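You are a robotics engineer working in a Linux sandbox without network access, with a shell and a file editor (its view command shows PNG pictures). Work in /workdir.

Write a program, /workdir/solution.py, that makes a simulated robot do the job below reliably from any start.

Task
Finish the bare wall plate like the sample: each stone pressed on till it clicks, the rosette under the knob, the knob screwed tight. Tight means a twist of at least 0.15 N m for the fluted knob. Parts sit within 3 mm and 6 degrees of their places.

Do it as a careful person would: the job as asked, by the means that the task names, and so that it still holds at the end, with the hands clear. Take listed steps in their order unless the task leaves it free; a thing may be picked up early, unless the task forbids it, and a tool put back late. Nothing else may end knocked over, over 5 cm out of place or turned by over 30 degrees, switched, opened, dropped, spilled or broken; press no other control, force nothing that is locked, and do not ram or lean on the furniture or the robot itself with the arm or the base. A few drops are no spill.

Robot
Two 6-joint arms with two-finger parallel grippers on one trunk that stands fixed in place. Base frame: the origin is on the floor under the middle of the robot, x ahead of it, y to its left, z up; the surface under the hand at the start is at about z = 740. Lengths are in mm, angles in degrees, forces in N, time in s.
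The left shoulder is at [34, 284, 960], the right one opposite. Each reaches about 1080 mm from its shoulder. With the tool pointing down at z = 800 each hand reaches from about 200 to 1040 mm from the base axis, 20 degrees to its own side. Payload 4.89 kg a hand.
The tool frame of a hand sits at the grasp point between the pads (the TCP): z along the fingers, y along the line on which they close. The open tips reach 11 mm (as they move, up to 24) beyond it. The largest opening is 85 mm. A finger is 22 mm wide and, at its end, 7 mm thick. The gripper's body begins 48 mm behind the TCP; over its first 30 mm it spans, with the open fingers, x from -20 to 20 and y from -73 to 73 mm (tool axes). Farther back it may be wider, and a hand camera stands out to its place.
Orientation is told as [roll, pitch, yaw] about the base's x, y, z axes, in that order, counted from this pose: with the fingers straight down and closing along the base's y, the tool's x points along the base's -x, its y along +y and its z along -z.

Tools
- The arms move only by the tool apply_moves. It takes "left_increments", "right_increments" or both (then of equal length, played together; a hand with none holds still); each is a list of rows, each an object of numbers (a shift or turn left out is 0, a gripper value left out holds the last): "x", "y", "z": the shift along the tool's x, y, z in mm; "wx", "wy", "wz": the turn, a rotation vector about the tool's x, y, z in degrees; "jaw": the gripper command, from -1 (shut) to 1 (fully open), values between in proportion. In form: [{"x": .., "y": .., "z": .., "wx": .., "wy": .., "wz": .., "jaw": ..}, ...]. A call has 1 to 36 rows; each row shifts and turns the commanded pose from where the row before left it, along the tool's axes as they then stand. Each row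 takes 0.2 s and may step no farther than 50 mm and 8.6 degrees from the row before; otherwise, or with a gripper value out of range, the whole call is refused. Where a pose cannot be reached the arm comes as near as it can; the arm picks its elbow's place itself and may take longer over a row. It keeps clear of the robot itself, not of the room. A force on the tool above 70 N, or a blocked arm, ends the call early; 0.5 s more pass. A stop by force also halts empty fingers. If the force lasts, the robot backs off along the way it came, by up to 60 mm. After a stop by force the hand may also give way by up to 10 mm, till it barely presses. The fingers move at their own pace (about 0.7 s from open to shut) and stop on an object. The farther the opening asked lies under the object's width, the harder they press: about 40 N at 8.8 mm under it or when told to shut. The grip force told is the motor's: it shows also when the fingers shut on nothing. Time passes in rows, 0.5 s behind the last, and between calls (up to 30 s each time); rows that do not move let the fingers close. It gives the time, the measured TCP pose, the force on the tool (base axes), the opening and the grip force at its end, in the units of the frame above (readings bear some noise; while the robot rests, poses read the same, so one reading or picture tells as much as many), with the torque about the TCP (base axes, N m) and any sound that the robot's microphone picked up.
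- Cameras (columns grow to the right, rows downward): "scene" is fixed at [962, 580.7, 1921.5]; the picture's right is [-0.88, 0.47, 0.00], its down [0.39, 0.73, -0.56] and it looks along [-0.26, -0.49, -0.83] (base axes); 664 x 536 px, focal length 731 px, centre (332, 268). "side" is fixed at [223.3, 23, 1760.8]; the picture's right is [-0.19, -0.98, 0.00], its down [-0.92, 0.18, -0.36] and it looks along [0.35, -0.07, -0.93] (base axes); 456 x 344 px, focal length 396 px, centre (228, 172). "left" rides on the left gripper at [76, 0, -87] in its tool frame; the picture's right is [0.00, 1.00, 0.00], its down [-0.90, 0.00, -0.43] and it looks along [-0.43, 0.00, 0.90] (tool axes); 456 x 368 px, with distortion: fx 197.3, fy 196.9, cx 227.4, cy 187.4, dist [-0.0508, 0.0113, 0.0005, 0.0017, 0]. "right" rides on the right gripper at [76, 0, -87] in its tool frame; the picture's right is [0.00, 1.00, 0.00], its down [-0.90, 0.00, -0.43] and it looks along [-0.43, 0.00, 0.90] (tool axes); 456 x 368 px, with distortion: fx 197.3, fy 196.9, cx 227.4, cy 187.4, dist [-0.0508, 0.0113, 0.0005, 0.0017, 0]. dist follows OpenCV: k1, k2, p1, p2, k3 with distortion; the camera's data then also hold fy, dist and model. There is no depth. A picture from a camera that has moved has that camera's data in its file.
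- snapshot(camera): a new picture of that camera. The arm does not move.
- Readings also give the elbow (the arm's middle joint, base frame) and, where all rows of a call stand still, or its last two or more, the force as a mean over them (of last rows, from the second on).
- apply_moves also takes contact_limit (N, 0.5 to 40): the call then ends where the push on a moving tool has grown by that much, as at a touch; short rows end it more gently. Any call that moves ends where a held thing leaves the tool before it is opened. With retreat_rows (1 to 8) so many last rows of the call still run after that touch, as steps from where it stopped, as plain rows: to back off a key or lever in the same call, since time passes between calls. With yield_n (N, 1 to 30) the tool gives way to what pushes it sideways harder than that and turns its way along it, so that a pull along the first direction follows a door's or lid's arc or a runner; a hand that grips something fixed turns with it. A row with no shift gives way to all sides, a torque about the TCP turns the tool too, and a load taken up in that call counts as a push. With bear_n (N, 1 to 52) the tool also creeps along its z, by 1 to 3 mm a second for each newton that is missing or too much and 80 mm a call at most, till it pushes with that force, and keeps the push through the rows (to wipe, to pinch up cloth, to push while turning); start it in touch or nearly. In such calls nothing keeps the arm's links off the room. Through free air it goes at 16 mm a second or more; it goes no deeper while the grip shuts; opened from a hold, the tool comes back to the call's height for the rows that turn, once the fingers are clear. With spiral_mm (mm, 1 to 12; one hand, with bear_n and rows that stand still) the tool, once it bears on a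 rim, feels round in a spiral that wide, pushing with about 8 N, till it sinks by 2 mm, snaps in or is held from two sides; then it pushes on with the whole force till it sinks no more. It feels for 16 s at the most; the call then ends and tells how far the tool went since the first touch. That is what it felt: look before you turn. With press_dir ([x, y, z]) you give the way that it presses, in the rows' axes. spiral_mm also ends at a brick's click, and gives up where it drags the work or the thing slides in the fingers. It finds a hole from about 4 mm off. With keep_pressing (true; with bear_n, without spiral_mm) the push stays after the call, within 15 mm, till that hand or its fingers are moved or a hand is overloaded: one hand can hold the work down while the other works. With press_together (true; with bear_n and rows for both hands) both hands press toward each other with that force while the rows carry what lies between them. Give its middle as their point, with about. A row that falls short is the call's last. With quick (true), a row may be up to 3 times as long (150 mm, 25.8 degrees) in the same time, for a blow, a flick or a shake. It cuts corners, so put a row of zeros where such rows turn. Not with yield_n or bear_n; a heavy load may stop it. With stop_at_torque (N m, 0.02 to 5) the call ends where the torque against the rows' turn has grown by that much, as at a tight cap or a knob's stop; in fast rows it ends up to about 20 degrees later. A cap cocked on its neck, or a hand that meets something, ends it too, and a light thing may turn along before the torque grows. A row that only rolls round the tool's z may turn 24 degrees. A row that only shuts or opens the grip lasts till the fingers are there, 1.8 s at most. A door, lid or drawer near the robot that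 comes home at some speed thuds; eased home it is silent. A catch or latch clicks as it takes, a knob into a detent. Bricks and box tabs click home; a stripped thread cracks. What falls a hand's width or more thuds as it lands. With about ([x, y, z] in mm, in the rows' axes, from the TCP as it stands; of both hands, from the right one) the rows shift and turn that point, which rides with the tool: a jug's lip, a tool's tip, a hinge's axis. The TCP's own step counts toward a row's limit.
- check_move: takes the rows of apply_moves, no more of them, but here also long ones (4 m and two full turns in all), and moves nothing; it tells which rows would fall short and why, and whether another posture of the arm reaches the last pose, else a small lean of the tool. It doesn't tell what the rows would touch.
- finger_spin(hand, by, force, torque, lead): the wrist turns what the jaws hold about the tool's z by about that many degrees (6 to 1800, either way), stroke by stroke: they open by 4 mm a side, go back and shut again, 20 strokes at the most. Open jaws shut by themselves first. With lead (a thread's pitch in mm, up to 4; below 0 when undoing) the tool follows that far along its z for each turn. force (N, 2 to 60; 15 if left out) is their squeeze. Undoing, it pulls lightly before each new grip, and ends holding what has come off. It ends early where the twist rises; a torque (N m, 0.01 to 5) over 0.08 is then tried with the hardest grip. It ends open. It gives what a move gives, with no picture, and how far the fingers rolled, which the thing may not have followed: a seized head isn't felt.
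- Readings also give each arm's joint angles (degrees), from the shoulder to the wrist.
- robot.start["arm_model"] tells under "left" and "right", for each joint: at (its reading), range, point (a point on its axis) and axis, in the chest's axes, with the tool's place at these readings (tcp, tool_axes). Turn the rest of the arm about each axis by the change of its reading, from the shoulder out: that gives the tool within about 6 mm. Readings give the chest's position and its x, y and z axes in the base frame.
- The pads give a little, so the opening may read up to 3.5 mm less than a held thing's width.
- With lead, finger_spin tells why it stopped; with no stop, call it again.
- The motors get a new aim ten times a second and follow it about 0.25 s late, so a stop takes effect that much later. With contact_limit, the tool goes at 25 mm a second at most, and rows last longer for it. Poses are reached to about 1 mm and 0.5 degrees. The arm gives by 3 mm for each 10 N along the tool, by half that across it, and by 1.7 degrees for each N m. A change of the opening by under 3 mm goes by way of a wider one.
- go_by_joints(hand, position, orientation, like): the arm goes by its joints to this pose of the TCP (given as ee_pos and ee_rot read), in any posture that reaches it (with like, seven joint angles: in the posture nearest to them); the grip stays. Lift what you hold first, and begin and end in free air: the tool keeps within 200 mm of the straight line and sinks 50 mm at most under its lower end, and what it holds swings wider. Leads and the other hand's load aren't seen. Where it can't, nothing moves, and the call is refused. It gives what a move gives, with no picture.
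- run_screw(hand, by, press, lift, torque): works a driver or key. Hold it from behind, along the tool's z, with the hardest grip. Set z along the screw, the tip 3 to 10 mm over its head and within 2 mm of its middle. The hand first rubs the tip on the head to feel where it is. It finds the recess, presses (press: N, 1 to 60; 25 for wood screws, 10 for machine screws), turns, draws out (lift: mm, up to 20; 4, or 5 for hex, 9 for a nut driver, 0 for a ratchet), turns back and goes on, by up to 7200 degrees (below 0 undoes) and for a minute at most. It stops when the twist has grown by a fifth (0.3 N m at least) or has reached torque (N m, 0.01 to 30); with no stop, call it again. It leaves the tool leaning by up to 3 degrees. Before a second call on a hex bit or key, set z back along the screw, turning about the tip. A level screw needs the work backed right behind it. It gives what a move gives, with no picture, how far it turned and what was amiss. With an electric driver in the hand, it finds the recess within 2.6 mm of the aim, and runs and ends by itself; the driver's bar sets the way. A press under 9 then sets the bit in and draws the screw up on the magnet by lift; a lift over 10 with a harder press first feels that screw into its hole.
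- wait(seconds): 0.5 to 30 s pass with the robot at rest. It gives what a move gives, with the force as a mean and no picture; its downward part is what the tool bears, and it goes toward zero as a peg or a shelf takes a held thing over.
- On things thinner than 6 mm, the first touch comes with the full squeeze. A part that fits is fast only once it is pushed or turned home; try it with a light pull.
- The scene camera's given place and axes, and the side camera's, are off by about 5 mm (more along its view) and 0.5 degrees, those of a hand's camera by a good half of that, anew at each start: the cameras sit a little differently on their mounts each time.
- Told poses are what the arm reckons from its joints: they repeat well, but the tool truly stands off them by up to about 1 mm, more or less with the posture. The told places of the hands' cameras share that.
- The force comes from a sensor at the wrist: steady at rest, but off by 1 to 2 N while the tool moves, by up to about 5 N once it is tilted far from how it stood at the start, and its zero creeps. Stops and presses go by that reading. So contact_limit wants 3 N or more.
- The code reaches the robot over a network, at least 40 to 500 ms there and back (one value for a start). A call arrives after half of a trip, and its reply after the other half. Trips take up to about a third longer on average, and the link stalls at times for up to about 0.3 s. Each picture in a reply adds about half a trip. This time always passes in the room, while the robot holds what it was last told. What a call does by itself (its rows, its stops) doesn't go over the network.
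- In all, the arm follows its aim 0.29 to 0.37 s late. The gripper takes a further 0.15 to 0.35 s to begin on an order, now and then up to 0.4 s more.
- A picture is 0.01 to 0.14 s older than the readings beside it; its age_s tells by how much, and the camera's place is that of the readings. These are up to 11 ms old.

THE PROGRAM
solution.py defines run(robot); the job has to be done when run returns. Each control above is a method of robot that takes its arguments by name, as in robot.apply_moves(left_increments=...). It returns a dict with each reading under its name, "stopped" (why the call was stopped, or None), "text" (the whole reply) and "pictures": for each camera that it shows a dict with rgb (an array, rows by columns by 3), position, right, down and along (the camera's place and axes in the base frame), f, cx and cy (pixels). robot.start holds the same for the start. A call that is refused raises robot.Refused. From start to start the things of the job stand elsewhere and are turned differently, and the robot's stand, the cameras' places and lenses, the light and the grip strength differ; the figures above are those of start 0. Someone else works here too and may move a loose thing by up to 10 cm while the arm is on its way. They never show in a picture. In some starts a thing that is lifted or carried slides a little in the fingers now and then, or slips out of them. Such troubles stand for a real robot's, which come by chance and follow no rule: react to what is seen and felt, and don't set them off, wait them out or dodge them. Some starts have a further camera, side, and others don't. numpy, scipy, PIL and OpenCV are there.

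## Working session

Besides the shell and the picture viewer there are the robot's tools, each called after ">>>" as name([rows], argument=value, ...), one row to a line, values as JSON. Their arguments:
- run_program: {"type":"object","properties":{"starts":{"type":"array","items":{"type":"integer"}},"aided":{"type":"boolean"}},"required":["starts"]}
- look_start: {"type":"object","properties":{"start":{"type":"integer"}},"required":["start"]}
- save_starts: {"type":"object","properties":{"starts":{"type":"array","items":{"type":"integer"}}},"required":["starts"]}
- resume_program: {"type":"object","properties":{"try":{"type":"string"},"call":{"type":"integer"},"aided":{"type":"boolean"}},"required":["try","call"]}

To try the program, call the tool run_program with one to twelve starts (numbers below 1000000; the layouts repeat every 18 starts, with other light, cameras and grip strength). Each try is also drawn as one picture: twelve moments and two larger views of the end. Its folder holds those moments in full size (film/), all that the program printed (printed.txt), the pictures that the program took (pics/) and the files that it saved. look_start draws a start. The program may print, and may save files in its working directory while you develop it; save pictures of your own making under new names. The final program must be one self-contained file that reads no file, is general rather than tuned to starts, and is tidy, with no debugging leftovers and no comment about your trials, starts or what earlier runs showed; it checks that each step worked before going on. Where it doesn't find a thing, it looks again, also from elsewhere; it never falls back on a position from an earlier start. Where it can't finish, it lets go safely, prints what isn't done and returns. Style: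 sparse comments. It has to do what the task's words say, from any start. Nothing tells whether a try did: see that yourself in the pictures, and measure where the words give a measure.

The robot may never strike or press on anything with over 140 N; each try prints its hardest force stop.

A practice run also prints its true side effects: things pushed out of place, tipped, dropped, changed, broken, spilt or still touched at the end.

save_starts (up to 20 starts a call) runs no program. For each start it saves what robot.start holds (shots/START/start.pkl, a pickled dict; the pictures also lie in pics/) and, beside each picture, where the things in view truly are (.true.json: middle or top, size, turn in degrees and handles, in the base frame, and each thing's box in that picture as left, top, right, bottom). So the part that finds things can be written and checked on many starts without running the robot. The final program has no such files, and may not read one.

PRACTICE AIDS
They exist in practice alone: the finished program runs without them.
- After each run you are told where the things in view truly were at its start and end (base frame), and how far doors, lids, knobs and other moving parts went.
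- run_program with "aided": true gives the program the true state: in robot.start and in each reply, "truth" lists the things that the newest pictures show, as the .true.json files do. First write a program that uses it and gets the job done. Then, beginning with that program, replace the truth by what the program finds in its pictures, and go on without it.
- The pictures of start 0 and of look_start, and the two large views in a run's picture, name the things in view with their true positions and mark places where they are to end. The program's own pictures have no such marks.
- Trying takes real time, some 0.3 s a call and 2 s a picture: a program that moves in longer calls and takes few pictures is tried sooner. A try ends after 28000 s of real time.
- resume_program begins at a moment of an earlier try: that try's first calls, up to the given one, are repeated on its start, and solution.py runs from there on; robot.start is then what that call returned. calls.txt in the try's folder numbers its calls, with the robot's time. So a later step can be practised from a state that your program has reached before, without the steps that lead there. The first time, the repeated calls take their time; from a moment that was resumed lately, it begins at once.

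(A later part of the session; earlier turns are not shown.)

```bash
cd /workdir; sed -n 1,420p dev/m.py
```

```text
class Trouble(Exception):
    """A step did not work."""


@dataclass
class Pose:
    """A place of the TCP. The tool leans toward its heading, about the line on which the fingers close."""
    position: np.ndarray
    yaw: float = 0.0
    lean: float = 0.0

    def __post_init__(self):
        self.position = np.array(self.position, float)
        self.axes = Rotation.from_euler("yz", [-self.lean, self.yaw], degrees=True).as_matrix() @ TOOL_DOWN

    def shifted(self, by):
        return Pose(self.position + by, self.yaw, self.lean)

    def toward(self, goal, share):
        return Pose(self.position + share * (goal.position - self.position),
                    self.yaw + share * (goal.yaw - self.yaw), self.lean + share * (goal.lean - self.lean))

    def steps(self, goal):
        turn = np.hypot(goal.yaw - self.yaw, goal.lean - self.lean)
        count = int(max(np.linalg.norm(goal.position - self.position) / 45, turn / 7)) + 1
        return [self.toward(goal, k / count) for k in range(1, count + 1)]

    def place(self, points):
        return self.position + points @ self.axes.T


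def tip_length(opening):
    return np.interp(opening, [0, 22, 45, 85], [24.0, 24.2, 21.7, 10.8])


def finger_points(opening, side):
    return np.array([[x, side * (opening / 2 + share * thickness), tip_length(opening) - up]
                     for up, thickness in FINGER_THICKNESS
                     for x in np.linspace(-1, 1, 5) * FINGER_HALF_WIDTH for share in (0, 1)])


def foot_in_hand(kind, lean):
    """Where, in tool axes, the foot of an upright part lies that is gripped with this lean."""
    shape = SHAPES[kind]
    c, s = heading(lean)
    across = FINGER_HALF_WIDTH * s
    drop = (FINGER_HALF_WIDTH - across) * s + shape.grip
    return np.array([across + drop * s, 0.0, tip_length(2 * shape.radius) + drop * c])


def middle_in_hand(width, lean, depth):
    """Where, in tool axes, the middle of a part lies when the fingers reach that deep below it."""
    c, s = heading(lean)
    from_edge = FINGER_HALF_WIDTH * (1 - 0.7 * abs(s))
    from_tip = (depth - from_edge * abs(s)) / c
    return np.array([np.sign(s) * (FINGER_HALF_WIDTH - from_edge), 0.0, tip_length(width) - from_tip])


def holding(foot, in_hand, yaw, lean):
    pose = Pose(foot, yaw, lean)
    return pose.shifted(-pose.axes @ in_hand)


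@dataclass
class Hold:
    kind: str
    lean: float
    foot: np.ndarray  # in tool axes


class Arm:
    def __init__(self, robot, name):
        self.robot, self.name, self.reading = robot, name, robot.start
        self.side = 1 if name == "left" else -1
        self.base = np.add(robot.start["chest position"], robot.start["arm_model"][name]["point"][0])
        self.mount = np.zeros(6)
        self.hold = None
        self.heard = ""

    def read(self, key):
        return np.array(self.reading[f"{self.name}_{key}"], float)

    def pose(self):
        _, pitch, yaw = self.read("ee_rot")
        pose = Pose(self.read("ee_pos"), yaw, -pitch)
        pose.axes = Rotation.from_euler("xyz", self.read("ee_rot"), degrees=True).as_matrix() @ TOOL_DOWN
        return pose

    def foot(self):
        return self.pose().place(self.hold.foot)

    def height(self):
        """How high over the table the held part is."""
        return self.foot()[2] - TABLE

    def tips(self):
        """The height of the lowest point of the fingers."""
        return self.pose().place(finger_points(self.read("gripper_width"), 1))[:, 2].min()

    def bearing(self, point):
        return np.degrees(np.arctan2(point[1] - self.base[1], point[0] - self.base[0]))

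    def forearm_end(self, pose):
        """The first wrist joint's place, and its distance from the shoulder in the plane of the arm."""
        wrist = pose.position - TOOL_LENGTH * pose.axes[:, 2]
        out = max(np.linalg.norm((wrist - self.base)[:2]), WRIST_OFFSET)
        along = heading(self.bearing(wrist) + self.side * np.degrees(np.arcsin(WRIST_OFFSET / out)))
        c, s = heading(np.degrees(np.arctan2(pose.axes[:2, 2] @ along, -pose.axes[2, 2])))
        far, high = np.sqrt(out ** 2 - WRIST_OFFSET ** 2) - WRIST_LINK * c, wrist[2] - self.base[2] - WRIST_LINK * s
        return self.base + at_height(far * along, high), np.hypot(far, high)

    def reaches(self, pose):
        return all(MIN_STRETCH < self.forearm_end(p)[1] < MAX_STRETCH for p in (pose, pose.shifted(LIFT * UP)))

    def drawn_in(self, pose):
        """The pose, moved toward the shoulder if it is out of reach."""
        while (excess := self.forearm_end(pose)[1] - MAX_STRETCH) > 0:
            pose = pose.shifted(at_height(-(excess + 1) * heading(self.bearing(pose.position)), 0))
        return pose

    def take(self, reading):
        """Keeps a reply; returns why its call was stopped, or None."""
        self.reading = reading
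        self.heard += str(reading.get("heard", ""))
        return reading["stopped"]

    def play(self, rows, **options):
        return self.take(self.robot.apply_moves(**{f"{self.name}_increments": rows}, **options))

    def move(self, *goals, opening=None, **options):
        rows, last = [], self.pose()
        for goal in goals:
            for pose in last.steps(goal):
                turn = Rotation.from_matrix(last.axes.T @ pose.axes).as_rotvec(degrees=True)
                values = np.append(last.axes.T @ (pose.position - last.position), turn)
                rows.append(dict(zip(("x", "y", "z", "wx", "wy", "wz"), values.tolist())))
                last = pose
        if opening is not None:
            rows[0]["jaw"] = self.jaw(opening)
        for first in range(0, len(rows), 36):
            if self.play(rows[first:first + 36], **options):
                break
        return self.reading["stopped"]

    def miss(self, goal):
        return np.linalg.norm(self.pose().position - goal.position)

    def settle(self, goal, tolerance):
        for _ in range(2):
            if self.miss(goal) > tolerance:
                self.move(goal, contact_limit=TOUCH)

    @staticmethod
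    def jaw(opening):
        return float(np.clip(2 * opening / FULL_OPENING - 1, -1, 1))

    def grip(self, opening):
        self.play([{"jaw": self.jaw(opening)}, {}])

    def grips(self):
        return self.read("gripper_width") > 6 and self.read("gripper_force") > 10

    def grips_across(self, kind):
        return self.grips() and -4 < self.read("gripper_width") - 2 * SHAPES[kind].radius < 1.5

    def check_hold(self):
        if self.hold and not self.grips():
            kind, self.hold = self.hold.kind, None
            raise Trouble(f"the {kind} part left the fingers")

    def look(self):
        """A view from the hand's camera, with the outlines of what hides the scene in it."""
        view = View(self.robot.snapshot(camera=self.name)["pictures"][self.name], self.mount)
        view.hiding = self.outlines()
        return view

    def outlines(self):
        pose, opening = self.pose(), float(self.read("gripper_width"))
        hiding = [pose.place(finger_points(opening, side)) for side in (1, -1)] + [pose.place(GRIPPER_BODY)]
        return hiding + [SHAPES[self.hold.kind].hull(self.foot(), 1.0)] if self.hold else hiding


class Job:
    def __init__(self, robot):
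        self.robot = robot
        self.arms = [Arm(robot, "left"), Arm(robot, "right")]
        self.active = None
        self.plate = self.easel = self.wanted = None
        self.parts = []  # loose on the table, as last seen
        self.stones = {}  # peg: colour of the stone that is fast on it
        self.rosette_on = self.knob_on = self.knob_tight = False
        self.ready = self.finished = self.inspection_due = False
        self.bad_grips = []  # places and yaws at which the fingers failed
        self.setbacks = 0  # since the last part went on

    def on_plate(self, ring, height):
        return over_table(self.plate.ring_centres()[ring], height)

    # Moving about

    def bulk_room(self, arm, pose):
        """The gap from hand and wrist to the easel and to the parked other hand."""
        points = np.vstack([pose.place(HAND_POINTS), arm.forearm_end(pose)[0]])
        parked = PARK * [1, -arm.side, 1]
        gaps = np.maximum(np.linalg.norm((points - parked)[:, :2], axis=1) - 110, parked[2] - 30 - points[:, 2])
        if self.easel is not None:
            gaps = np.minimum(gaps, self.easel.distance(points))
        return min(gaps[:-1].min(), gaps[-1] - WRIST_RADIUS)

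    def room(self, arm, pose, opening, ignored=None):
        """The gap between the hand and the nearest thing."""
        rim = (PLATE_RADIUS + RIM_INSIDE) / 2
        rings = [(*self.plate.centre, rim, PLATE_RADIUS - rim, RIM_TOP)]
        rings += [(*part.xy, 0, SHAPES[part.kind].radius, SHAPES[part.kind].height)
                  for part in self.parts if part is not ignored]
        for ring, xy in enumerate(self.plate.ring_centres()):
            shape = SHAPES.get(self.stones.get(ring), Shape(3, (STUD_TOP if ring == STUD else PEG_TOP) - PLATE_FLOOR))
            rings.append((*xy, 0, shape.radius, PLATE_FLOOR + shape.height))
        x, y, radius, half, top = np.array(rings).T[:, :, None]
        points = pose.place(np.vstack([finger_points(opening, side) for side in (1, -1)]))
        beside = np.abs(np.hypot(points[:, 0] - x, points[:, 1] - y) - radius) - half
        return min(np.maximum(beside, points[:, 2] - TABLE - top).min(), self.bulk_room(arm, pose) - BULK_MARGIN)

    def park(self, arm):
        self.travel(arm, Pose(PARK * [1, arm.side, 1]), FULL_OPENING)

    def use(self, arm):
        if self.active not in (None, arm):
            self.park(self.active)
        self.active = arm

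    def travel(self, arm, goal, opening=None):
        """Goes through free air, round the easel if need be."""
        start, goal = arm.pose(), arm.drawn_in(goal)
        enough = min(self.bulk_room(arm, start), self.bulk_room(arm, goal), 45) - 5
        best = (-np.inf, None)
        for back in range(0, 301, 30):
            line = max(start.position[0], goal.position[0]) - back
            stops = [p.shifted([line - p.position[0], 0, 0]) for p in (start, goal) if p.position[0] > line] + [goal]
            path = [arm.drawn_in(pose) for a, b in zip([start] + stops, stops) for pose in a.steps(b)]
            room = min(self.bulk_room(arm, pose) for pose in path)
            if room > best[0]:
                best = (room, path)
            if room >= enough:
                break
        for path in (best[1], [goal], [goal]):
            stopped = arm.move(*path, opening=opening)
            arm.check_hold()
            if stopped:
                raise Trouble(f"the {arm.name} hand was stopped on its way")
            if arm.miss(goal) < 4:
                return
        raise Trouble(f"the {arm.name} hand did not get where it was sent")

    def rise(self, arm, height=LIFT):
        """Straight up, till the finger tips are that high over the table."""
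        for _ in range(2):
            if (missing := TABLE + height - arm.tips()) > 5:
                arm.move(arm.pose().shifted(missing * UP))

    # Looking

    def notice(self, view):
        for part in find_parts(view, self.plate, self.easel):
            same = [p for p in self.parts if np.linalg.norm(p.xy - part.xy) < 14 + 0.015 * max(p.range, part.range)]
            upturned = part.kind not in COLOURS and any(p.kind in COLOURS and p.kind in self.due() for p in same)
            if not upturned and not any(p.range < 0.7 * part.range for p in same):
                self.parts = [p for p in self.parts if p not in same] + [part]

    def scene(self):
        return View(self.robot.snapshot(camera="scene")["pictures"]["scene"])

    def survey(self, arm, spot):
        self.use(arm)
        x, y, lean = spot
        self.travel(arm, Pose([x, y * arm.side, PARK[2]], 0, lean), FULL_OPENING)
        return arm.look()

    def views_round(self, arm, xy, turn=0):
        """Views of that place from several sides."""
        views = []
        for yaw, lean, beyond, height in VIEWS_ROUND:
            pose = Pose(over_table(xy + beyond * heading(yaw + turn), height), yaw + turn, lean)
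            poses = [arm.drawn_in(pose.shifted([-back, 0, 0])) for back in range(0, 160, 10)]
            self.travel(arm, max(poses, key=lambda p: min(self.bulk_room(arm, p), 20)), FULL_OPENING)
            views.append(arm.look())
        return views

    def calibrate(self, arm):
        """Finds the bare plate, and from it how the hand's camera truly sits."""
        self.use(arm)
        for beyond, height, reach in ((20, 140, 40), (-30, 130, 70), (60, 120, 130)):
            self.travel(arm, Pose(over_table(self.plate.centre + [beyond, 0], height)), FULL_OPENING)
            view = arm.look()
            if (plate := find_plate(view, self.plate, reach, 45, {}, tolerance=1.5)) is not None:
                break
        else:
            raise Trouble("the bare plate is not where it seemed to be")
        self.plate = plate
        result = calibrate([v.picture for v in [view] + self.views_round(arm, self.plate.centre)], self.plate)
        if result is None:
            raise Trouble("the views of the plate do not agree")
        arm.mount, self.plate = result

    def read_sample(self, arm):
        for shift, height in (([-30, 0], 190), ([-90, 120], 220), ([-90, -120], 220)):
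            self.travel(arm, Pose(over_table(self.plate.centre + shift, height), 0, 40), FULL_OPENING)
            sample = find_sample(arm.look())
            if sample is not None and None not in sample[1]:
                self.easel, self.wanted = sample
                return
        raise Trouble("the sample could not be read")

    def look_around(self):
        left, right = self.arms
        self.active = None
        for arm in self.arms:
            self.park(arm)
        scene = self.scene()
        spots = MAIN_SURVEY + (WIDER_SURVEY[2:] if self.setbacks else ())
        surveys = [(left, self.survey(left, spot)) for spot in spots]
        earlier = [] if self.setbacks else [View(picture) for picture in self.robot.start["pictures"].values()]
        centre = plate_roughly(earlier + [scene] + [view for _, view in surveys])
        if centre is None:
            raise Trouble("the bare plate was not found")
        self.plate = Plate(centre, 0.0)
        self.calibrate(left)
        self.read_sample(left)
        surveys += [(right, self.survey(right, spot)) for spot in MAIN_SURVEY]
        self.calibrate(right)
        for view in [scene] + [View(view.picture, arm.mount) for arm, view in surveys]:
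            self.notice(view)
        self.ready = True

    def nearest_arm(self, xy):
        return min(self.arms, key=lambda arm: np.linalg.norm(xy - arm.base[:2]) + 90 * (arm is not self.active))

    def identify(self, arm, part):
        """Looks at a part on the table from several sides: what it is and how it lies. None if nothing is there."""
        self.use(arm)
        kinds = {*self.due(), "knob"} | ({"rosette"} if not self.rosette_on else set())
        seen = likeliest(self.views_round(arm, part.xy), sorted(kinds), part.xy, TABLE, flat=True)
        if seen.match < 0.7 * GOOD_MATCH:
            self.parts.remove(part)
            return None
        part.kind, part.xy, part.range = seen.kind, seen.middle[:2], 0.0
        return seen

    def search(self):
        """Looks for loose parts ever more thoroughly, a look at a time. An upturned stone shows only its brass."""
        yield
        for spots in (MAIN_SURVEY, WIDER_SURVEY):
            for arm in sorted(self.arms, key=lambda arm: arm is not self.active):
                for spot in spots:
                    yield self.notice(self.survey(arm, spot))
            for part in [p for p in self.parts if p.kind not in self.due() and p.range > 0]:
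                yield self.identify(self.nearest_arm(part.xy), part)
        yield self.notice(self.scene())

    def loose(self):
        """The loose parts that can go on next."""
        for _ in self.search():
            if found := [part for part in self.parts if part.kind in self.due()]:
                return found
        self.parts = []
        raise Trouble(f"no loose {' or '.join(self.due())} part was seen on the table")

    def plate_seen_in(self, view):
        for reach, turn in ((5, 3), (110, 45)):
            plate = find_plate(view, self.plate, reach, turn, self.stones)
            if plate is not None:
                self.plate = plate
                return True
        return False

    def view_plate(self, arm, pose, opening=None, most=np.inf):
        """Looks at the plate from that pose, moved on till the hand hides little of it; updates its place."""
        ahead = heading(pose.yaw)
        beyond = np.clip(40 - (pose.position[:2] - self.plate.centre) @ ahead, 0, most)
        self.travel(arm, pose.shifted(at_height(beyond * ahead, 0)), opening)
        view = arm.look()
        if self.plate_seen_in(view):
            return view
        for shift, height in ((60 * ahead, 110), (60 * ahead[::-1] * [1, -1], 130), (-40 * ahead, 160)):
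            place = over_table(self.plate.centre + shift, height)
            self.travel(arm, Pose(place, pose.yaw, pose.lean))
            view = arm.look()
            if self.plate_seen_in(view):
                return view
        if (centre := plate_roughly([view, self.scene()])) is not None:
            self.plate.centre = centre
        raise Trouble("the plate is not where it was")

    def find_stray(self, arm, views):
        """The stance of a part that lies loose on the plate, or None."""
        fixed = [SHAPES[colour].hull(self.on_plate(peg, PLATE_FLOOR), 0.5) for peg, colour in self.stones.items()]
        if self.rosette_on:
            fixed.append(swept(((SHAPES["rosette"].height, 18.5),), self.on_plate(STUD, PLATE_FLOOR)))

        def masked(views):
            for view in views:
                view.hiding = view.hiding + fixed
            return views

        def found(views, xy, least):
            seen = likeliest(views, self.due(), xy, FLOOR, flat=False)
            on_plate = np.linalg.norm(seen.middle[:2] - self.plate.centre) < PLATE_RADIUS + 10
            return seen if on_plate and seen.match > least else None

        for xy in stray_places(masked(views), self.due(), self.plate):
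            if seen := found(views, xy, 0.2):
                if seen := found(masked(self.views_round(arm, seen.middle[:2])), seen.middle[:2], GOOD_MATCH):
                    return seen
        return None

    # Planning

    def due(self):
```

```bash
cd /workdir; sed -n 420,850p dev/m.py
```

```text
    def due(self):
        """The kinds of part that go on next."""
        colours = sorted({self.wanted[peg] for peg in range(len(PEGS)) if peg not in self.stones})
        return colours or (["rosette"] if not self.rosette_on else [] if self.knob_on else ["knob"])

    def best_pose(self, arm, point, in_hand, lean, opening, ignored=None, yaws=None, least_room=0.0):
        """Cost and pose of the roomiest way for this arm to bring a point of the hand to that point."""
        best, bearing = (np.inf, None), arm.bearing(point)
        failed = [yaw for xy, yaw in self.bad_grips if np.linalg.norm(xy - point[:2]) < 6]
        for turn in np.arange(-90, 91, 7.5) if yaws is None else wrapped(np.array(yaws) - bearing, 360):
            pose = holding(point, in_hand, bearing + turn, lean)
            if abs(turn) < 110 and arm.reaches(pose):
                room = self.room(arm, pose, opening, ignored)
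                cost = max(AMPLE_ROOM - room, 0) ** 2 + 0.03 * abs(pose.yaw)
                cost += 25 * sum(abs(wrapped(pose.yaw - yaw, 180)) < 25 for yaw in failed)
                if room > least_room and cost < best[0]:
                    best = (cost, pose)
        return best

    def upright_pose(self, arm, kind, foot, lean, spare, ignored=None):
        return self.best_pose(arm, foot, foot_in_hand(kind, lean), lean, 2 * SHAPES[kind].radius + spare, ignored)

    def plan(self, part, foot, leans):
        """The arm and lean that best take the part to that place, or None."""
        best = (np.inf, None)
        for lean in leans:
            for arm in self.arms:
                cost = 0.6 * lean + 3 * (arm is not self.active)
                for place, spare in ((over_table(part.xy), PICK_SPARE), (foot, RELEASE_SPARE)):
                    if cost < best[0]:
                        cost += self.upright_pose(arm, part.kind, place, lean, spare, part)[0]
                if cost < best[0]:
                    best = (cost, (arm, lean))
        return best[1]

    def free_spots(self, near):
        """Clear places on the table within easy reach of both hands, the best first."""
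        spots = np.stack(np.meshgrid(np.arange(450, 740, 20.0), np.arange(-300, 301, 20.0)), -1).reshape(-1, 2)
        gaps = [np.linalg.norm(spots - part.xy, axis=1) - SHAPES[part.kind].radius for part in self.parts]
        gaps += [np.linalg.norm(spots - self.plate.centre, axis=1) - PLATE_RADIUS,
                 self.easel.distance(over_table(spots)) - 100]
        gaps += [EASY_REACH + 40 - np.linalg.norm(spots - arm.base[:2], axis=1) for arm in self.arms]
        cost = 20 * np.maximum(70 - np.min(gaps, 0), 0) + np.linalg.norm(spots - near[:2], axis=1)
        return over_table(spots[cost.argsort()])

    def next_stone(self):
        """A loose stone and its peg, paired so that no hand has to stretch more than it must."""
        free = [peg for peg in range(len(PEGS)) if peg not in self.stones]
        stones, pegs = self.loose(), self.plate.pegs()

        def strain(arm, stone, peg):
            far = max(np.linalg.norm(xy - arm.base[:2]) for xy in (stone.xy, pegs[peg]))
            return max(far - EASY_REACH, 0) ** 2 + 0.01 * far + 1e7 * (stone.kind != self.wanted[peg])

        costs = np.array([[[strain(arm, stone, peg) for arm in self.arms] for peg in free] for stone in stones])
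        pairs = [pair for pair in zip(*linear_sum_assignment(costs.min(2))) if costs[pair].min() < 1e7]
        pairs.sort(key=lambda pair: (self.arms[costs[pair].argmin()] is not self.active, free[pair[1]] // 4))
        i, j = pairs[self.setbacks // 2 % len(pairs)]
        return stones[i], free[j]

    # Handling

    def sight(self, arm, part, lean):
        """Looks closely at a part before it is gripped. Returns it, as now seen, and the pose that grips it."""
        kind = part.kind
        for _ in range(3):
            pose = self.upright_pose(arm, kind, over_table(part.xy), lean, PICK_SPARE, part)[1]
            if pose is None:
                raise Trouble(f"there is no room to grip the {kind} part")
            self.travel(arm, pose.shifted(LIFT * UP), 2 * SHAPES[kind].radius + 30)
            view, expected = arm.look(), part.xy
            self.parts.remove(part)
            self.notice(view)
            near = [p.xy for p in self.parts if p.kind == kind and np.linalg.norm(p.xy - expected) < 35]
            xy = min(near, key=lambda xy: np.linalg.norm(xy - expected), default=expected)
            seen = stance([view], kind, xy, TABLE, flat=True)
            if not near and seen.match < GOOD_MATCH:
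                raise Trouble(f"the {kind} part is no longer where it was seen")
            part = Part(kind, xy if near else seen.middle[:2], float(np.linalg.norm(seen.middle - view.origin)))
            self.parts = [p for p in self.parts if np.linalg.norm(p.xy - part.xy) > 14] + [part]
            if np.linalg.norm(part.xy - expected) < 14:
                break
        xy = fit_part(view, kind, part.xy, TABLE)
        if xy is None or seen.axis[2] < 1 or kind == "knob":
            seen = self.identify(arm, part)
            if seen and seen.axis[2] < 1:
                self.put_right(seen, TABLE, part)
                raise Trouble(f"a {seen.kind} part had fallen over")
            if not seen or seen.kind != kind:
                raise Trouble(f"the {kind} part could not be made out")
        part.xy = xy if xy is not None and np.linalg.norm(xy - seen.middle[:2]) < 5 else seen.middle[:2]
        return part, holding(over_table(part.xy), foot_in_hand(kind, lean), pose.yaw, lean)

    def close_on(self, arm, kind, place, pose, opening, slack):
        """Comes down on the part at that place and shuts the fingers; they may be held up by slack."""
        above = pose.shifted((TABLE + LIFT - pose.place(finger_points(opening, 1))[:, 2].min()) * UP)
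        self.travel(arm, above, opening)
        arm.settle(above, 1.2)
        if not arm.move(pose, contact_limit=TOUCH):
            arm.settle(pose, 1.0)
        if arm.pose().position[2] < pose.position[2] + slack:
            arm.grip(0)
            if arm.grips():
                return
            arm.grip(opening)
        self.bad_grips.append((place[:2], pose.yaw))
        raise Trouble(f"the fingers did not get hold of the {kind} part")

    def lift(self, arm):
        self.rise(arm, LIFT + SHAPES[arm.hold.kind].grip)
        arm.check_hold()

    def pick(self, arm, part, lean):
        self.use(arm)
        part, pose = self.sight(arm, part, lean)
        kind, foot = part.kind, over_table(part.xy)
        if self.room(arm, pose, 2 * SHAPES[kind].radius + PICK_SPARE, part) < 3:
            pose = self.upright_pose(arm, kind, foot, lean, PICK_SPARE, part)[1] or pose
        self.close_on(arm, kind, foot, pose, 2 * SHAPES[kind].radius + PICK_SPARE, 2.5)
        now = arm.pose()
        arm.hold = Hold(kind, lean, now.axes.T @ (foot - now.position) * [1, 0, 1])
        if not arm.grips_across(kind):
            self.bad_grips.append((part.xy, pose.yaw))
            self.let_go(arm)
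            raise Trouble(f"the {kind} part did not sit right in the fingers")
        self.parts.remove(part)
        self.lift(arm)

    def let_go(self, arm, spare=RELEASE_SPARE):
        width = max(arm.read("gripper_width"), 2 * SHAPES[arm.hold.kind].radius)
        arm.hold = None
        arm.grip(width + spare)
        self.rise(arm)

    def set_down(self, arm, spots):
        """Puts the held part on the table, at the first of these places where the hand has room."""
        hold, best = arm.hold, (np.inf, None)
        for spot in spots[::4]:
            found = self.best_pose(arm, spot, hold.foot, hold.lean, 2 * SHAPES[hold.kind].radius + 18)
            best = min(best, found, key=lambda option: option[0])
            if best[0] < 3:
                break
        if best[1] is None:
            raise Trouble(f"there is no room to put the {hold.kind} part down")
        self.travel(arm, best[1].shifted(LIFT * UP))
        return self.lower(arm)

    def lower(self, arm):
        """Lowers the held part till it touches, and lets go."""
        arm.move(arm.pose().shifted((-arm.height() - 12) * UP), contact_limit=TOUCH)
        arm.check_hold()
        part = Part(arm.hold.kind, arm.foot()[:2], np.inf)
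        self.parts.append(part)
        self.let_go(arm, 18)
        return part

    def is_fast(self, arm):
        """Tries the held part with light pulls; the first may only ease a strain that the grip has left."""
        start = arm.pose().position[2]
        for _ in range(3):
            pose = arm.pose()
            resisted = arm.move(*(pose.shifted(k * UP) for k in np.arange(0.7, 7, 0.7)), contact_limit=TUG)
            arm.check_hold()
            if not resisted or arm.pose().position[2] > start + 4:
                return False
        return True

    def ways_to_take(self, arm, seen, floor, ignored):
        """For a part that lies anyhow: cost, pose, opening and hold of each grip.

        The hold's lean stands the part up or else lays it on its side; in between it would roll onto its head.
        """
        shape, ends = SHAPES[seen.kind], np.arange(TIPPING_LEANS[0], TIPPING_LEANS[-1] + 1, 5.0)
        ups = np.array([Pose(seen.middle, 0, end).axes.T @ UP for end in ends])
        for yaw in arm.bearing(seen.middle) + np.arange(-100, 101, 10.0):
            across = turned(seen.axis[:2], -yaw)[1]
            square = np.sqrt(max(1 - across ** 2, 0))
            width = 2 * shape.radius * square + shape.height * abs(across)
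            for lean in TIPPING_LEANS:
                in_hand = middle_in_hand(width, lean, min(seen.middle[2] - floor - 2, 9))
                cost, pose = self.best_pose(arm, seen.middle, in_hand, lean, width + 11, ignored, [yaw], -9)
                if pose is not None:
                    tilts = np.degrees(np.arccos(np.clip(ups @ pose.axes.T @ seen.axis, -1, 1)))
                    unrest = np.minimum(np.maximum(tilts, 4 * tilts - 60), 45 + np.abs(tilts - 90)) + 0.1 * np.abs(ends)
                    k = unrest.argmin()
                    cost += 0.5 * unrest[k] + 0.1 * abs(lean) + 300 * (across * square) ** 2
                    hold = Hold(seen.kind, ends[k], in_hand - ups[k] * shape.height / 2)
                    yield cost + 3 * (arm is not self.active), arm, pose, width + 11, hold

    def put_right(self, seen, floor, part=None):
        """Takes a part that lies anyhow to a free place on the table. False if it is fast where it is."""
        ways = [way for arm in self.arms for way in self.ways_to_take(arm, seen, floor, part)]
        if not ways:
            raise Trouble(f"no hand can get at the {seen.kind} part")
        _, arm, pose, opening, hold = min(ways, key=lambda way: way[0])
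        self.use(arm)
        self.close_on(arm, seen.kind, seen.middle, pose, opening, 6)
        arm.hold = hold
        if part is None and self.is_fast(arm):
            self.bad_grips.append((seen.middle[:2], pose.yaw))
            self.let_go(arm)
            return False
        self.parts = [p for p in self.parts if p is not part]
        self.lift(arm)
        self.set_down(arm, self.free_spots(seen.middle))
        return True

    def fetch(self, part, foot, leans):
        """Picks the part up so that it can be put at that place, by way of the table if no one grip does it."""
        plan = self.plan(part, foot, leans)
        if plan is None:
            spots = self.free_spots(part.xy)
            if (first := self.plan(part, spots[0], LEANS)) is None:
                middle = over_table(part.xy, SHAPES[part.kind].height / 2)
                self.put_right(Stance(part.kind, UP, middle), TABLE, part)
                raise Trouble(f"the {part.kind} part was hard to get at")
            self.pick(first[0], part, first[1])
            part = self.set_down(first[0], spots)
            if (plan := self.plan(part, foot, leans)) is None:
                raise Trouble(f"no hand can put the {part.kind} part in its place")
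        self.pick(plan[0], part, plan[1])
        return plan[0]

    def aim(self, arm, ring, seat):
        """Measures the plate and the grip from above. Returns the yaw to come down with, and the view."""
        hold = arm.hold

        def best():
            pose = self.upright_pose(arm, hold.kind, self.on_plate(ring, seat), hold.lean, RELEASE_SPARE)[1]
            if pose is None:
                raise Trouble(f"there is no room to put the {hold.kind} part on")
            return pose

        pose, expected = best(), self.on_plate(ring, seat)
        view = self.view_plate(arm, pose.shifted((LIFT - seat) * UP))
        foot = arm.foot()
        if (xy := fit_part(view, hold.kind, foot[:2], foot[2])) is not None:
            hold.foot = hold.foot + arm.pose().axes.T @ at_height(xy - foot[:2], 0) * [1, 0, 1]
        elif not self.setbacks:
            raise Trouble(f"the {hold.kind} part does not sit well in the fingers")
        return (best() if np.linalg.norm(self.on_plate(ring, seat) - expected) > 8 else pose).yaw, view

    def over(self, arm, ring, height, yaw):
        return holding(self.on_plate(ring, height), arm.hold.foot, yaw, arm.hold.lean)

    def come_close(self, arm, ring, height, yaw):
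        """Brings the held part's foot down to that height over a peg or the stud."""
        above, goal = self.over(arm, ring, LIFT, yaw), self.over(arm, ring, height, yaw)
        if arm.miss(above) > 4 or abs(arm.pose().yaw - yaw) > 3:
            self.travel(arm, above)
        if not arm.move(goal, contact_limit=TOUCH):
            arm.settle(goal, 0.8)
        arm.check_hold()

    def feel_in(self, arm, force):
        down = arm.pose().axes.T @ -UP
        arm.play([{}] * 8, bear_n=force, spiral_mm=4, press_dir=down.tolist())
        arm.check_hold()

    def recover(self):
        """Gets the hand up and empty after a setback."""
        arm = self.active
        if not self.ready:
            return
        self.inspection_due = True
        self.rise(arm)
        if arm.hold and arm.grips():
            self.set_down(arm, self.free_spots(arm.foot()))
        arm.hold = None
        self.travel(arm, arm.pose().shifted(30 * UP), FULL_OPENING)
        self.notice(arm.look())

    # The steps of the job

    def set_stone(self):
        stone, peg = self.next_stone()
        arm = self.fetch(stone, self.on_plate(peg, PLATE_FLOOR), LEANS)
        arm.heard = ""
        for _ in range(2):
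            yaw, _ = self.aim(arm, peg, PLATE_FLOOR)
            self.come_close(arm, peg, PEG_TOP + 2, yaw)
            if "snap" not in arm.heard:
                self.feel_in(arm, PRESS)
            if "snap" in arm.heard or self.is_fast(arm):
                break
            self.lift(arm)
        else:
            raise Trouble(f"the {stone.kind} stone did not click")
        self.stones[peg] = stone.kind
        self.let_go(arm)
        if not stone_sits(self.view_plate(arm, arm.pose(), 60, most=65), self.plate, peg, stone.kind):
            raise Trouble(f"the {stone.kind} stone was not seen on its peg")

    def fit_rosette(self):
        rosette = min(self.loose(), key=lambda part: part.range)
        arm = self.fetch(rosette, self.on_plate(STUD, PLATE_FLOOR), LEANS)
        for _ in range(3):
            _, view = self.aim(arm, STUD, PLATE_FLOOR)
            foot = arm.foot()
            yaw = arm.pose().yaw + wrapped(self.plate.yaw - petal_yaw(view, foot[:2], foot[2]), PETAL_PITCH)
            self.come_close(arm, STUD, STUD_TOP + 3, yaw)
            for force in (TOUCH, 8, 12):
                if arm.height() > PLATE_FLOOR + 2:
                    arm.move(self.over(arm, STUD, PLATE_FLOOR - 4, yaw), contact_limit=force)
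                    arm.check_hold()
            if arm.height() < PLATE_FLOOR + 7:
                break
            self.lift(arm)
        else:
            raise Trouble("the rosette did not go down the stud")
        self.let_go(arm)
        if not rosette_sits(self.view_plate(arm, arm.pose(), FULL_OPENING), self.plate):
            raise Trouble("the rosette does not sit right")
        self.rosette_on = True

    def start_knob(self):
        knob = min(self.loose(), key=lambda part: part.range)
        arm = self.fetch(knob, self.on_plate(STUD, KNOB_SEAT), [0])
        for _ in range(3):
            yaw, _ = self.aim(arm, STUD, KNOB_SEAT)
            self.come_close(arm, STUD, STUD_TOP + 3, yaw)
            arm.move(self.over(arm, STUD, KNOB_SEAT - 2, yaw), contact_limit=4)
            arm.check_hold()
            if abs(arm.height() - KNOB_START) < 1.5:
                return arm, yaw
            self.lift(arm)
        raise Trouble("the knob did not sit on the thread")

    def spin(self, arm, by, torque):
        """Rolls the knob; returns the turns made."""
        arm.take(self.robot.finger_spin(hand=arm.name, by=by, force=15, torque=torque,
                                        lead=THREAD_PITCH if by > 0 else -THREAD_PITCH))
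        return abs(arm.reading.get("fingers rolled", by)) / 360

    def resists_twist(self, arm):
        arm.grip(0)
        resisted = arm.grips_across("knob") and arm.play([{"wz": 1.0}] * 30, stop_at_torque=TIGHT)
        arm.grip(2 * SHAPES["knob"].radius + RELEASE_SPARE)
        return bool(resisted)

    def screw_knob(self):
        arm, yaw = self.start_knob()
        start, hold, arm.hold = arm.pose(), arm.hold, None
        travel, turns, home = KNOB_START - KNOB_SEAT, 0.0, False
        for _ in range(10):
            turns += self.spin(arm, 720, TIGHTEN)
            if arm.read("gripper_width") < SHAPES["knob"].radius:
                raise Trouble("the knob fell off the stud")
            stopped = bool(arm.reading["stopped"])
            home = stopped and turns * THREAD_PITCH > 0.7 * travel
            arm.move(Pose(start.position - min(turns * THREAD_PITCH, travel) * UP, yaw), contact_limit=TOUCH)
            if stopped and self.resists_twist(arm):
                self.knob_tight = home
                break
            if not stopped and turns * THREAD_PITCH > 2 * travel:
                break
        for _ in range(0 if home else 4):
            self.spin(arm, -720, 2 * TIGHTEN)
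            if arm.grips():
                arm.hold = hold
                raise Trouble("the knob did not run down its thread")
        self.knob_on = True
        self.rise(arm, LIFT + 20)

    def inspect(self):
        """Checks from several sides what is on the plate, and clears away a part that lies loose on it."""
        arm = self.nearest_arm(self.plate.centre)
        self.use(arm)
        self.view_plate(arm, Pose(self.on_plate(STUD, 85)), FULL_OPENING)
        views = self.views_round(arm, self.plate.centre, (0, 0, 20, -20)[self.setbacks % 4])
        self.stones = {peg: colour for peg, colour in self.stones.items()
                       if any(stone_sits(view, self.plate, peg, colour) for view in views)}
        for view in views:
            self.notice(view)
        if self.due() and (stray := self.find_stray(arm, views)):
            if self.put_right(stray, FLOOR):
                raise Trouble(f"a {stray.kind} part lay on the plate")
            offsets = np.linalg.norm(self.plate.pegs() - stray.middle[:2], axis=1)
            peg = int(offsets.argmin())
            if self.wanted[peg] != stray.kind or offsets[peg] > 3 or stray.axis[2] < 0.95:
                raise Trouble(f"a {stray.kind} part is stuck on the plate")
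            self.stones[peg] = stray.kind
        self.inspection_due, self.finished = False, not self.due()

    def next_step(self):
        if not self.ready:
            self.look_around()
        elif self.inspection_due or not self.due():
            self.inspect()
        else:
            {"rosette": self.fit_rosette, "knob": self.screw_knob}.get(self.due()[0], self.set_stone)()

    def attempt(self, step):
        try:
            step()
        except (Trouble, self.robot.Refused) as trouble:
            print(f"Setback: {trouble}.")
            self.setbacks += 1
            return False
        return True

    def withdraw(self):
        if arm := self.active:
            if arm.hold and arm.grips():
                self.lower(arm)
            arm.hold = None
            arm.move(arm.pose().shifted(30 * UP))
            self.park(arm)

    def finish(self):
        most, shaken = 0, False
        while not self.finished and self.setbacks < MAX_SETBACKS:
            shaken = not self.attempt(self.recover if shaken else self.next_step)
            done = self.ready + len(self.stones) + self.rosette_on + self.knob_on
            if done > most:
                most, self.setbacks = done, 0
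        self.attempt(self.withdraw)
        missing = len(PEGS) - len(self.stones)
        undone = ([f"{missing} of the stones"] * (missing > 0) + ["the rosette"] * (not self.rosette_on)
                  + ["tightening the knob" if self.knob_on else "the knob"] * (not self.knob_tight))
        print(f"Not done: {', '.join(undone)}." if undone else "The plate is finished.")


def run(robot):
    Job(robot).finish()
```

```bash
cd /workdir; cat dev/dbg.py; cat dev/x_stress2.py; cat dev/x_stress.py; cat dev/lib.py; cat dev/ed.py; cat dev/L.sh; ls runs
```

```text
# ---- debug wrapper ----
import pickle as _pk, sys as _sys, traceback as _tb, time as _time
_log = open("log.txt", "w"); _T = {"truth": [], "n": 0, "t": 0, "job": None}; _snaps = []
def _p(*a):
    _log.write(" ".join(str(np.round(x, 2).tolist()) if isinstance(x, (np.ndarray, float)) else str(x) for x in a) + "\n"); _log.flush()
_print = print
def print(*a):
    _p("PRINT", *a); _print(f"[{_T['n']}]", *a)
def _kind(t): return t["name"].split()[0] if "stone" in t["name"] else t["name"].split()[-1]
class _Robot:
    def __init__(s, r): s._r = r; s.start = r.start; s.Refused = r.Refused
    def __getattr__(s, name):
        f = getattr(s._r, name)
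        def call(**k):
            L = f(**k); _T["n"] += 1
            who = [x.name for x in _tb.extract_stack()[:-1] if x.name not in ("call", "play", "look", "move", "_run_code", "_run_module_as_main", "run", "finish", "next_step", "attempt", "<genexpr>", "_run", "<module>")][-3:]
            if name == "snapshot":
                _T["truth"] = L.get("truth", [])
                j = _T["job"]
                _snaps.append(dict(n=_T["n"], who=who, cam=k["camera"], pic=L["pictures"][k["camera"]], truth=_T["truth"], read=_T.get("read"),
                                   mounts={a.name: a.mount for a in j.arms}, stones=dict(j.stones), plate=j.plate and vars(j.plate).copy(),
                                   easel=j.easel and vars(j.easel).copy(), hold={a.name: a.hold and vars(a.hold).copy() for a in j.arms}))
                odd = [(_kind(t), t["centre"], t["tilt"]) for t in _T["truth"] if t.get("tilt", 0) > 3 and "sample" not in t["name"] and t["centre"][2] < 830]
                _p(_T["n"], "snap", k["camera"], "/".join(who), "pic", len(_snaps) - 1, odd or "")
            else:
                h = k.get("hand") or ("left" if "left_increments" in k else "right")
                _T["read"] = {a: b for a, b in L.items() if a.startswith(("left_", "right_"))}
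                ex = {a: b for a, b in L.items() if not a.startswith(("left", "right", "chest", "time", "text", "truth", "pictures", "stopped"))}
                _p(_T["n"], L["time"], h[0], "/".join(who), L[h + "_ee_pos"], L[h + "_ee_rot"], "F", L[h + "_wrist_force"], "Tz", L[h + "_torque"][2], "w", L[h + "_gripper_width"], L[h + "_gripper_force"], (L["stopped"] or "")[:110].replace("stopped in row", "STOP"), ex or "")
            return L
        return call
_fit_part, _find_plate = fit_part, find_plate
def fit_part(view, kind, xy, foot, *a, **k):
    r = _fit_part(view, kind, xy, foot, *a, **k); who = _sys._getframe(1).f_code.co_name
    if who not in ("rings", "stone_sits"):
        c = [t for t in _T["truth"] if _kind(t) == kind]
        t = min(c, key=lambda t: np.linalg.norm(np.array(t["centre"]) - at_height(xy, foot + 9))) if c else None
        _p("   FIT", who, kind, "moved", None if r is None else r - xy, "err", None if r is None or not t else r - t["centre"][:2], "dz", t and float(foot + SHAPES[kind].height / 2 - t["centre"][2]), t and (t["centre"], t["yaw"], t["tilt"]))
    return r
def find_plate(view, guess, reach, *a, **k):
    r = _find_plate(view, guess, reach, *a, **k); t = [t for t in _T["truth"] if t["name"] == "bare wall plate"]
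    _p("   PLATE", reach, *(["FAIL"] if r is None else ["moved", np.append(r.centre - guess.centre, [r.yaw - guess.yaw]), "err", t and np.append(r.centre - t[0]["centre"][:2], wrapped(r.yaw - t[0]["yaw"], 90))]))
    return r
_stance = stance
def stance(views, kind, *a, **k):
    r = _stance(views, kind, *a, **k); t = min([t for t in _T["truth"] if _kind(t) == kind], key=lambda t: np.linalg.norm(t["centre"] - r.middle), default=None)
    _p("   STANCE", _sys._getframe(1).f_code.co_name, len(views), kind, r.middle, "tilt", round(np.degrees(np.arccos(r.axis[2]))), "match", float(r.match), t and (t["centre"], t["tilt"]))
    return r
def run(robot):
    job = _T["job"] = Job(_Robot(robot)); t0 = _time.time()
    try:
        job.finish()
    finally:
        _pk.dump(_snaps, open("snaps.pkl", "wb")); _print("calls", _T["n"], "real", round(_time.time() - t0))


import random as _random
_rnd = _random.Random(); _st = {"shift": {3, 9, 12}, "flip": {_rnd.choice(COLOURS): 0, "rosette": 0, "knob": 0}, "undo": 1}
_aim, _ident, _spin, _stance2 = Job.aim, Job.identify, Job.spin, stance
def _aim2(self, arm, ring, seat):
    if len(self.stones) in _st["shift"]:
        _st["shift"].discard(len(self.stones)); d = _rnd.uniform(50, 100) * heading(_rnd.uniform(90, 270)); a = _rnd.uniform(-25, 25)
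        self.plate = Plate(self.plate.centre + d, self.plate.yaw + a); print("TEST plate belief shifted", d.round(), round(a))
    return _aim(self, arm, ring, seat)
Job.aim = _aim2
def stance(views, kind, xy, floor, flat):
    r = _stance2(views, kind, xy, floor, flat)
    if flat and floor == TABLE and kind in _st["flip"]:
        t = min([t for t in _T["truth"] if _kind(t) == kind], key=lambda t: np.linalg.norm(t["centre"] - r.middle), default=None)
        if t and np.linalg.norm(t["centre"] - r.middle) < 12:
            _st["flip"][kind] += len(views) > 1
            if t["tilt"] > 120 or _st["flip"][kind] > 3:
                del _st["flip"][kind]; print("TEST flipped", kind, t["tilt"])
            else:
                r.axis = -r.axis
    return r
def _spin2(self, arm, by, torque):
    r = _spin(self, arm, by, torque)
    if by > 0 and _st["undo"]:
        _st["undo"] = 0; print("TEST undo"); arm.reading["stopped"] = "test"
        self.resists_twist = lambda arm: (self.__dict__.pop("resists_twist"), True)[1]
    return r
Job.spin = _spin2


import random as _random
_rnd = _random.Random(); _drops = {"n": 0, "knob": 0, "rosette": 0}
_aim, _pick = Job.aim, Job.pick
def _aim2(self, arm, ring, seat):
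    kind = arm.hold.kind
    gold = kind in ("knob", "rosette")
    if (gold and _drops[kind] < 1) or (not gold and _drops["n"] < 5 and len(self.stones) >= 4 and _rnd.random() < 0.45 and self.setbacks < 3):
        _drops[kind if gold else "n"] += 1
        pose = self.upright_pose(arm, kind, self.on_plate(ring, seat), arm.hold.lean, RELEASE_SPARE)[1]
        if pose is not None:
            spot = self.plate.centre + 122 * _rnd.random() ** (1.0 if gold else 0.5) * heading(_rnd.uniform(0, 360))
            goal = holding(at_height(spot, TABLE + LIFT), arm.hold.foot, pose.yaw, pose.lean)
            d = heading(_rnd.uniform(100, 260)); v = _rnd.choice([3, 15, 30, 45])
            a, b = goal.shifted(at_height(-d * v * 2.5, 0)), goal.shifted(at_height(d * v * 1.5, 0))
            if min(self.bulk_room(arm, a), self.bulk_room(arm, b)) > 15 and arm.reaches(a):
                self.travel(arm, a)
                s = goal.axes.T @ at_height(d * v, 0); row = dict(x=s[0], y=s[1], z=s[2])
                arm.play([row, dict(row, jaw=0.3), row, row]); arm.hold = None
                raise Trouble(f"TEST drop of {kind} v={v}")
    return _aim(self, arm, ring, seat)
Job.aim = _aim2
import pickle,glob,sys,time
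exec(open('/workdir/dev/v0.py').read()+open('/workdir/dev/v1.py').read()+open('/workdir/dev/m.py').read())
def kind(t): return t['name'].split()[0] if 'stone' in t['name'] else t['name'].split()[-1]
START=pickle.load(open('/workdir/shots/0/start.pkl','rb'))
class _R: start=START
def snaps(pat):
    for f in sorted(glob.glob(f'/workdir/runs/{pat}/snaps.pkl')):
        for i,d in enumerate(pickle.load(open(f,'rb'))):
            if d['plate']: d['plate'].pop('table',None)
            d['run']=f.split('/')[-2]; d['i']=i
            if d['cam'] in ('left','right'):
                a=Arm(_R,d['cam']); a.reading=d['read']; a.mount=d['mounts'][d['cam']]; h=d['hold'][d['cam']]; a.hold=h and Hold(h['kind'],h['lean'],h['foot']); d['arm']=a
                d['view']=View(d['pic'],a.mount); d['view'].hiding=a.outlines()
            else: d['view']=View(d['pic'])
            yield d
def sheet(ims,cols,out='/workdir/dev/a.png',scale=1):
    ims=[cv2.resize(np.ascontiguousarray(i),None,fx=scale,fy=scale,interpolation=cv2.INTER_CUBIC) for i in ims]
    while len(ims)%cols: ims.append(ims[0]*0)
    cv2.imwrite(out,np.vstack([np.hstack(ims[r:r+cols]) for r in range(0,len(ims),cols)]))
def label(im,t):
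    im=np.ascontiguousarray(im); cv2.putText(im,str(t),(3,14),0,0.5,(0,255,255),1); return im
def crop(v,p,H=30,S=5):
    c=v.project(p); M=np.array([[S,0,S*(H-c[0])],[0,S,S*(H-c[1])]],float)
    return cv2.warpAffine(np.ascontiguousarray(v.rgb[...,::-1]),M,(2*H*S,2*H*S),flags=cv2.INTER_CUBIC),M
def sub(s,a,b):
    assert s.count(a)==1,(s.count(a),a)
    return s.replace(a,b)
def between(s,a,b,new):
    i=s.index(a); j=s.index(b,i) if b else len(s)
    return s[:i]+new+s[j:]
L () 
{ 
    awk -v a=$2 -v b=$3 '{ if ($1 ~ /^[0-9]+$/) n=$1; if (n>=a && n<=b) print }' runs/$1/log.txt | cut -c1-${4:-200}
}
002_start1
003_start0
005_start0
006_start0
007_start0
008_start0
009_start11
009_start13
009_start19
009_start30
009_start5
009_start8
010_start0
010_start5
011_start18
011_start2
011_start3
011_start4
012_start0
012_start2
012_start3
012_start4
012_start7
012_start9
013_start1
013_start10
013_start12
013_start14
013_start15
013_start16
013_start17
013_start6
014_start1
015_start15
015_start16
015_start21
015_start23
015_start25
015_start26
015_start29
015_start31
016_start20
016_start22
016_start24
016_start27
016_start28
016_start32
```

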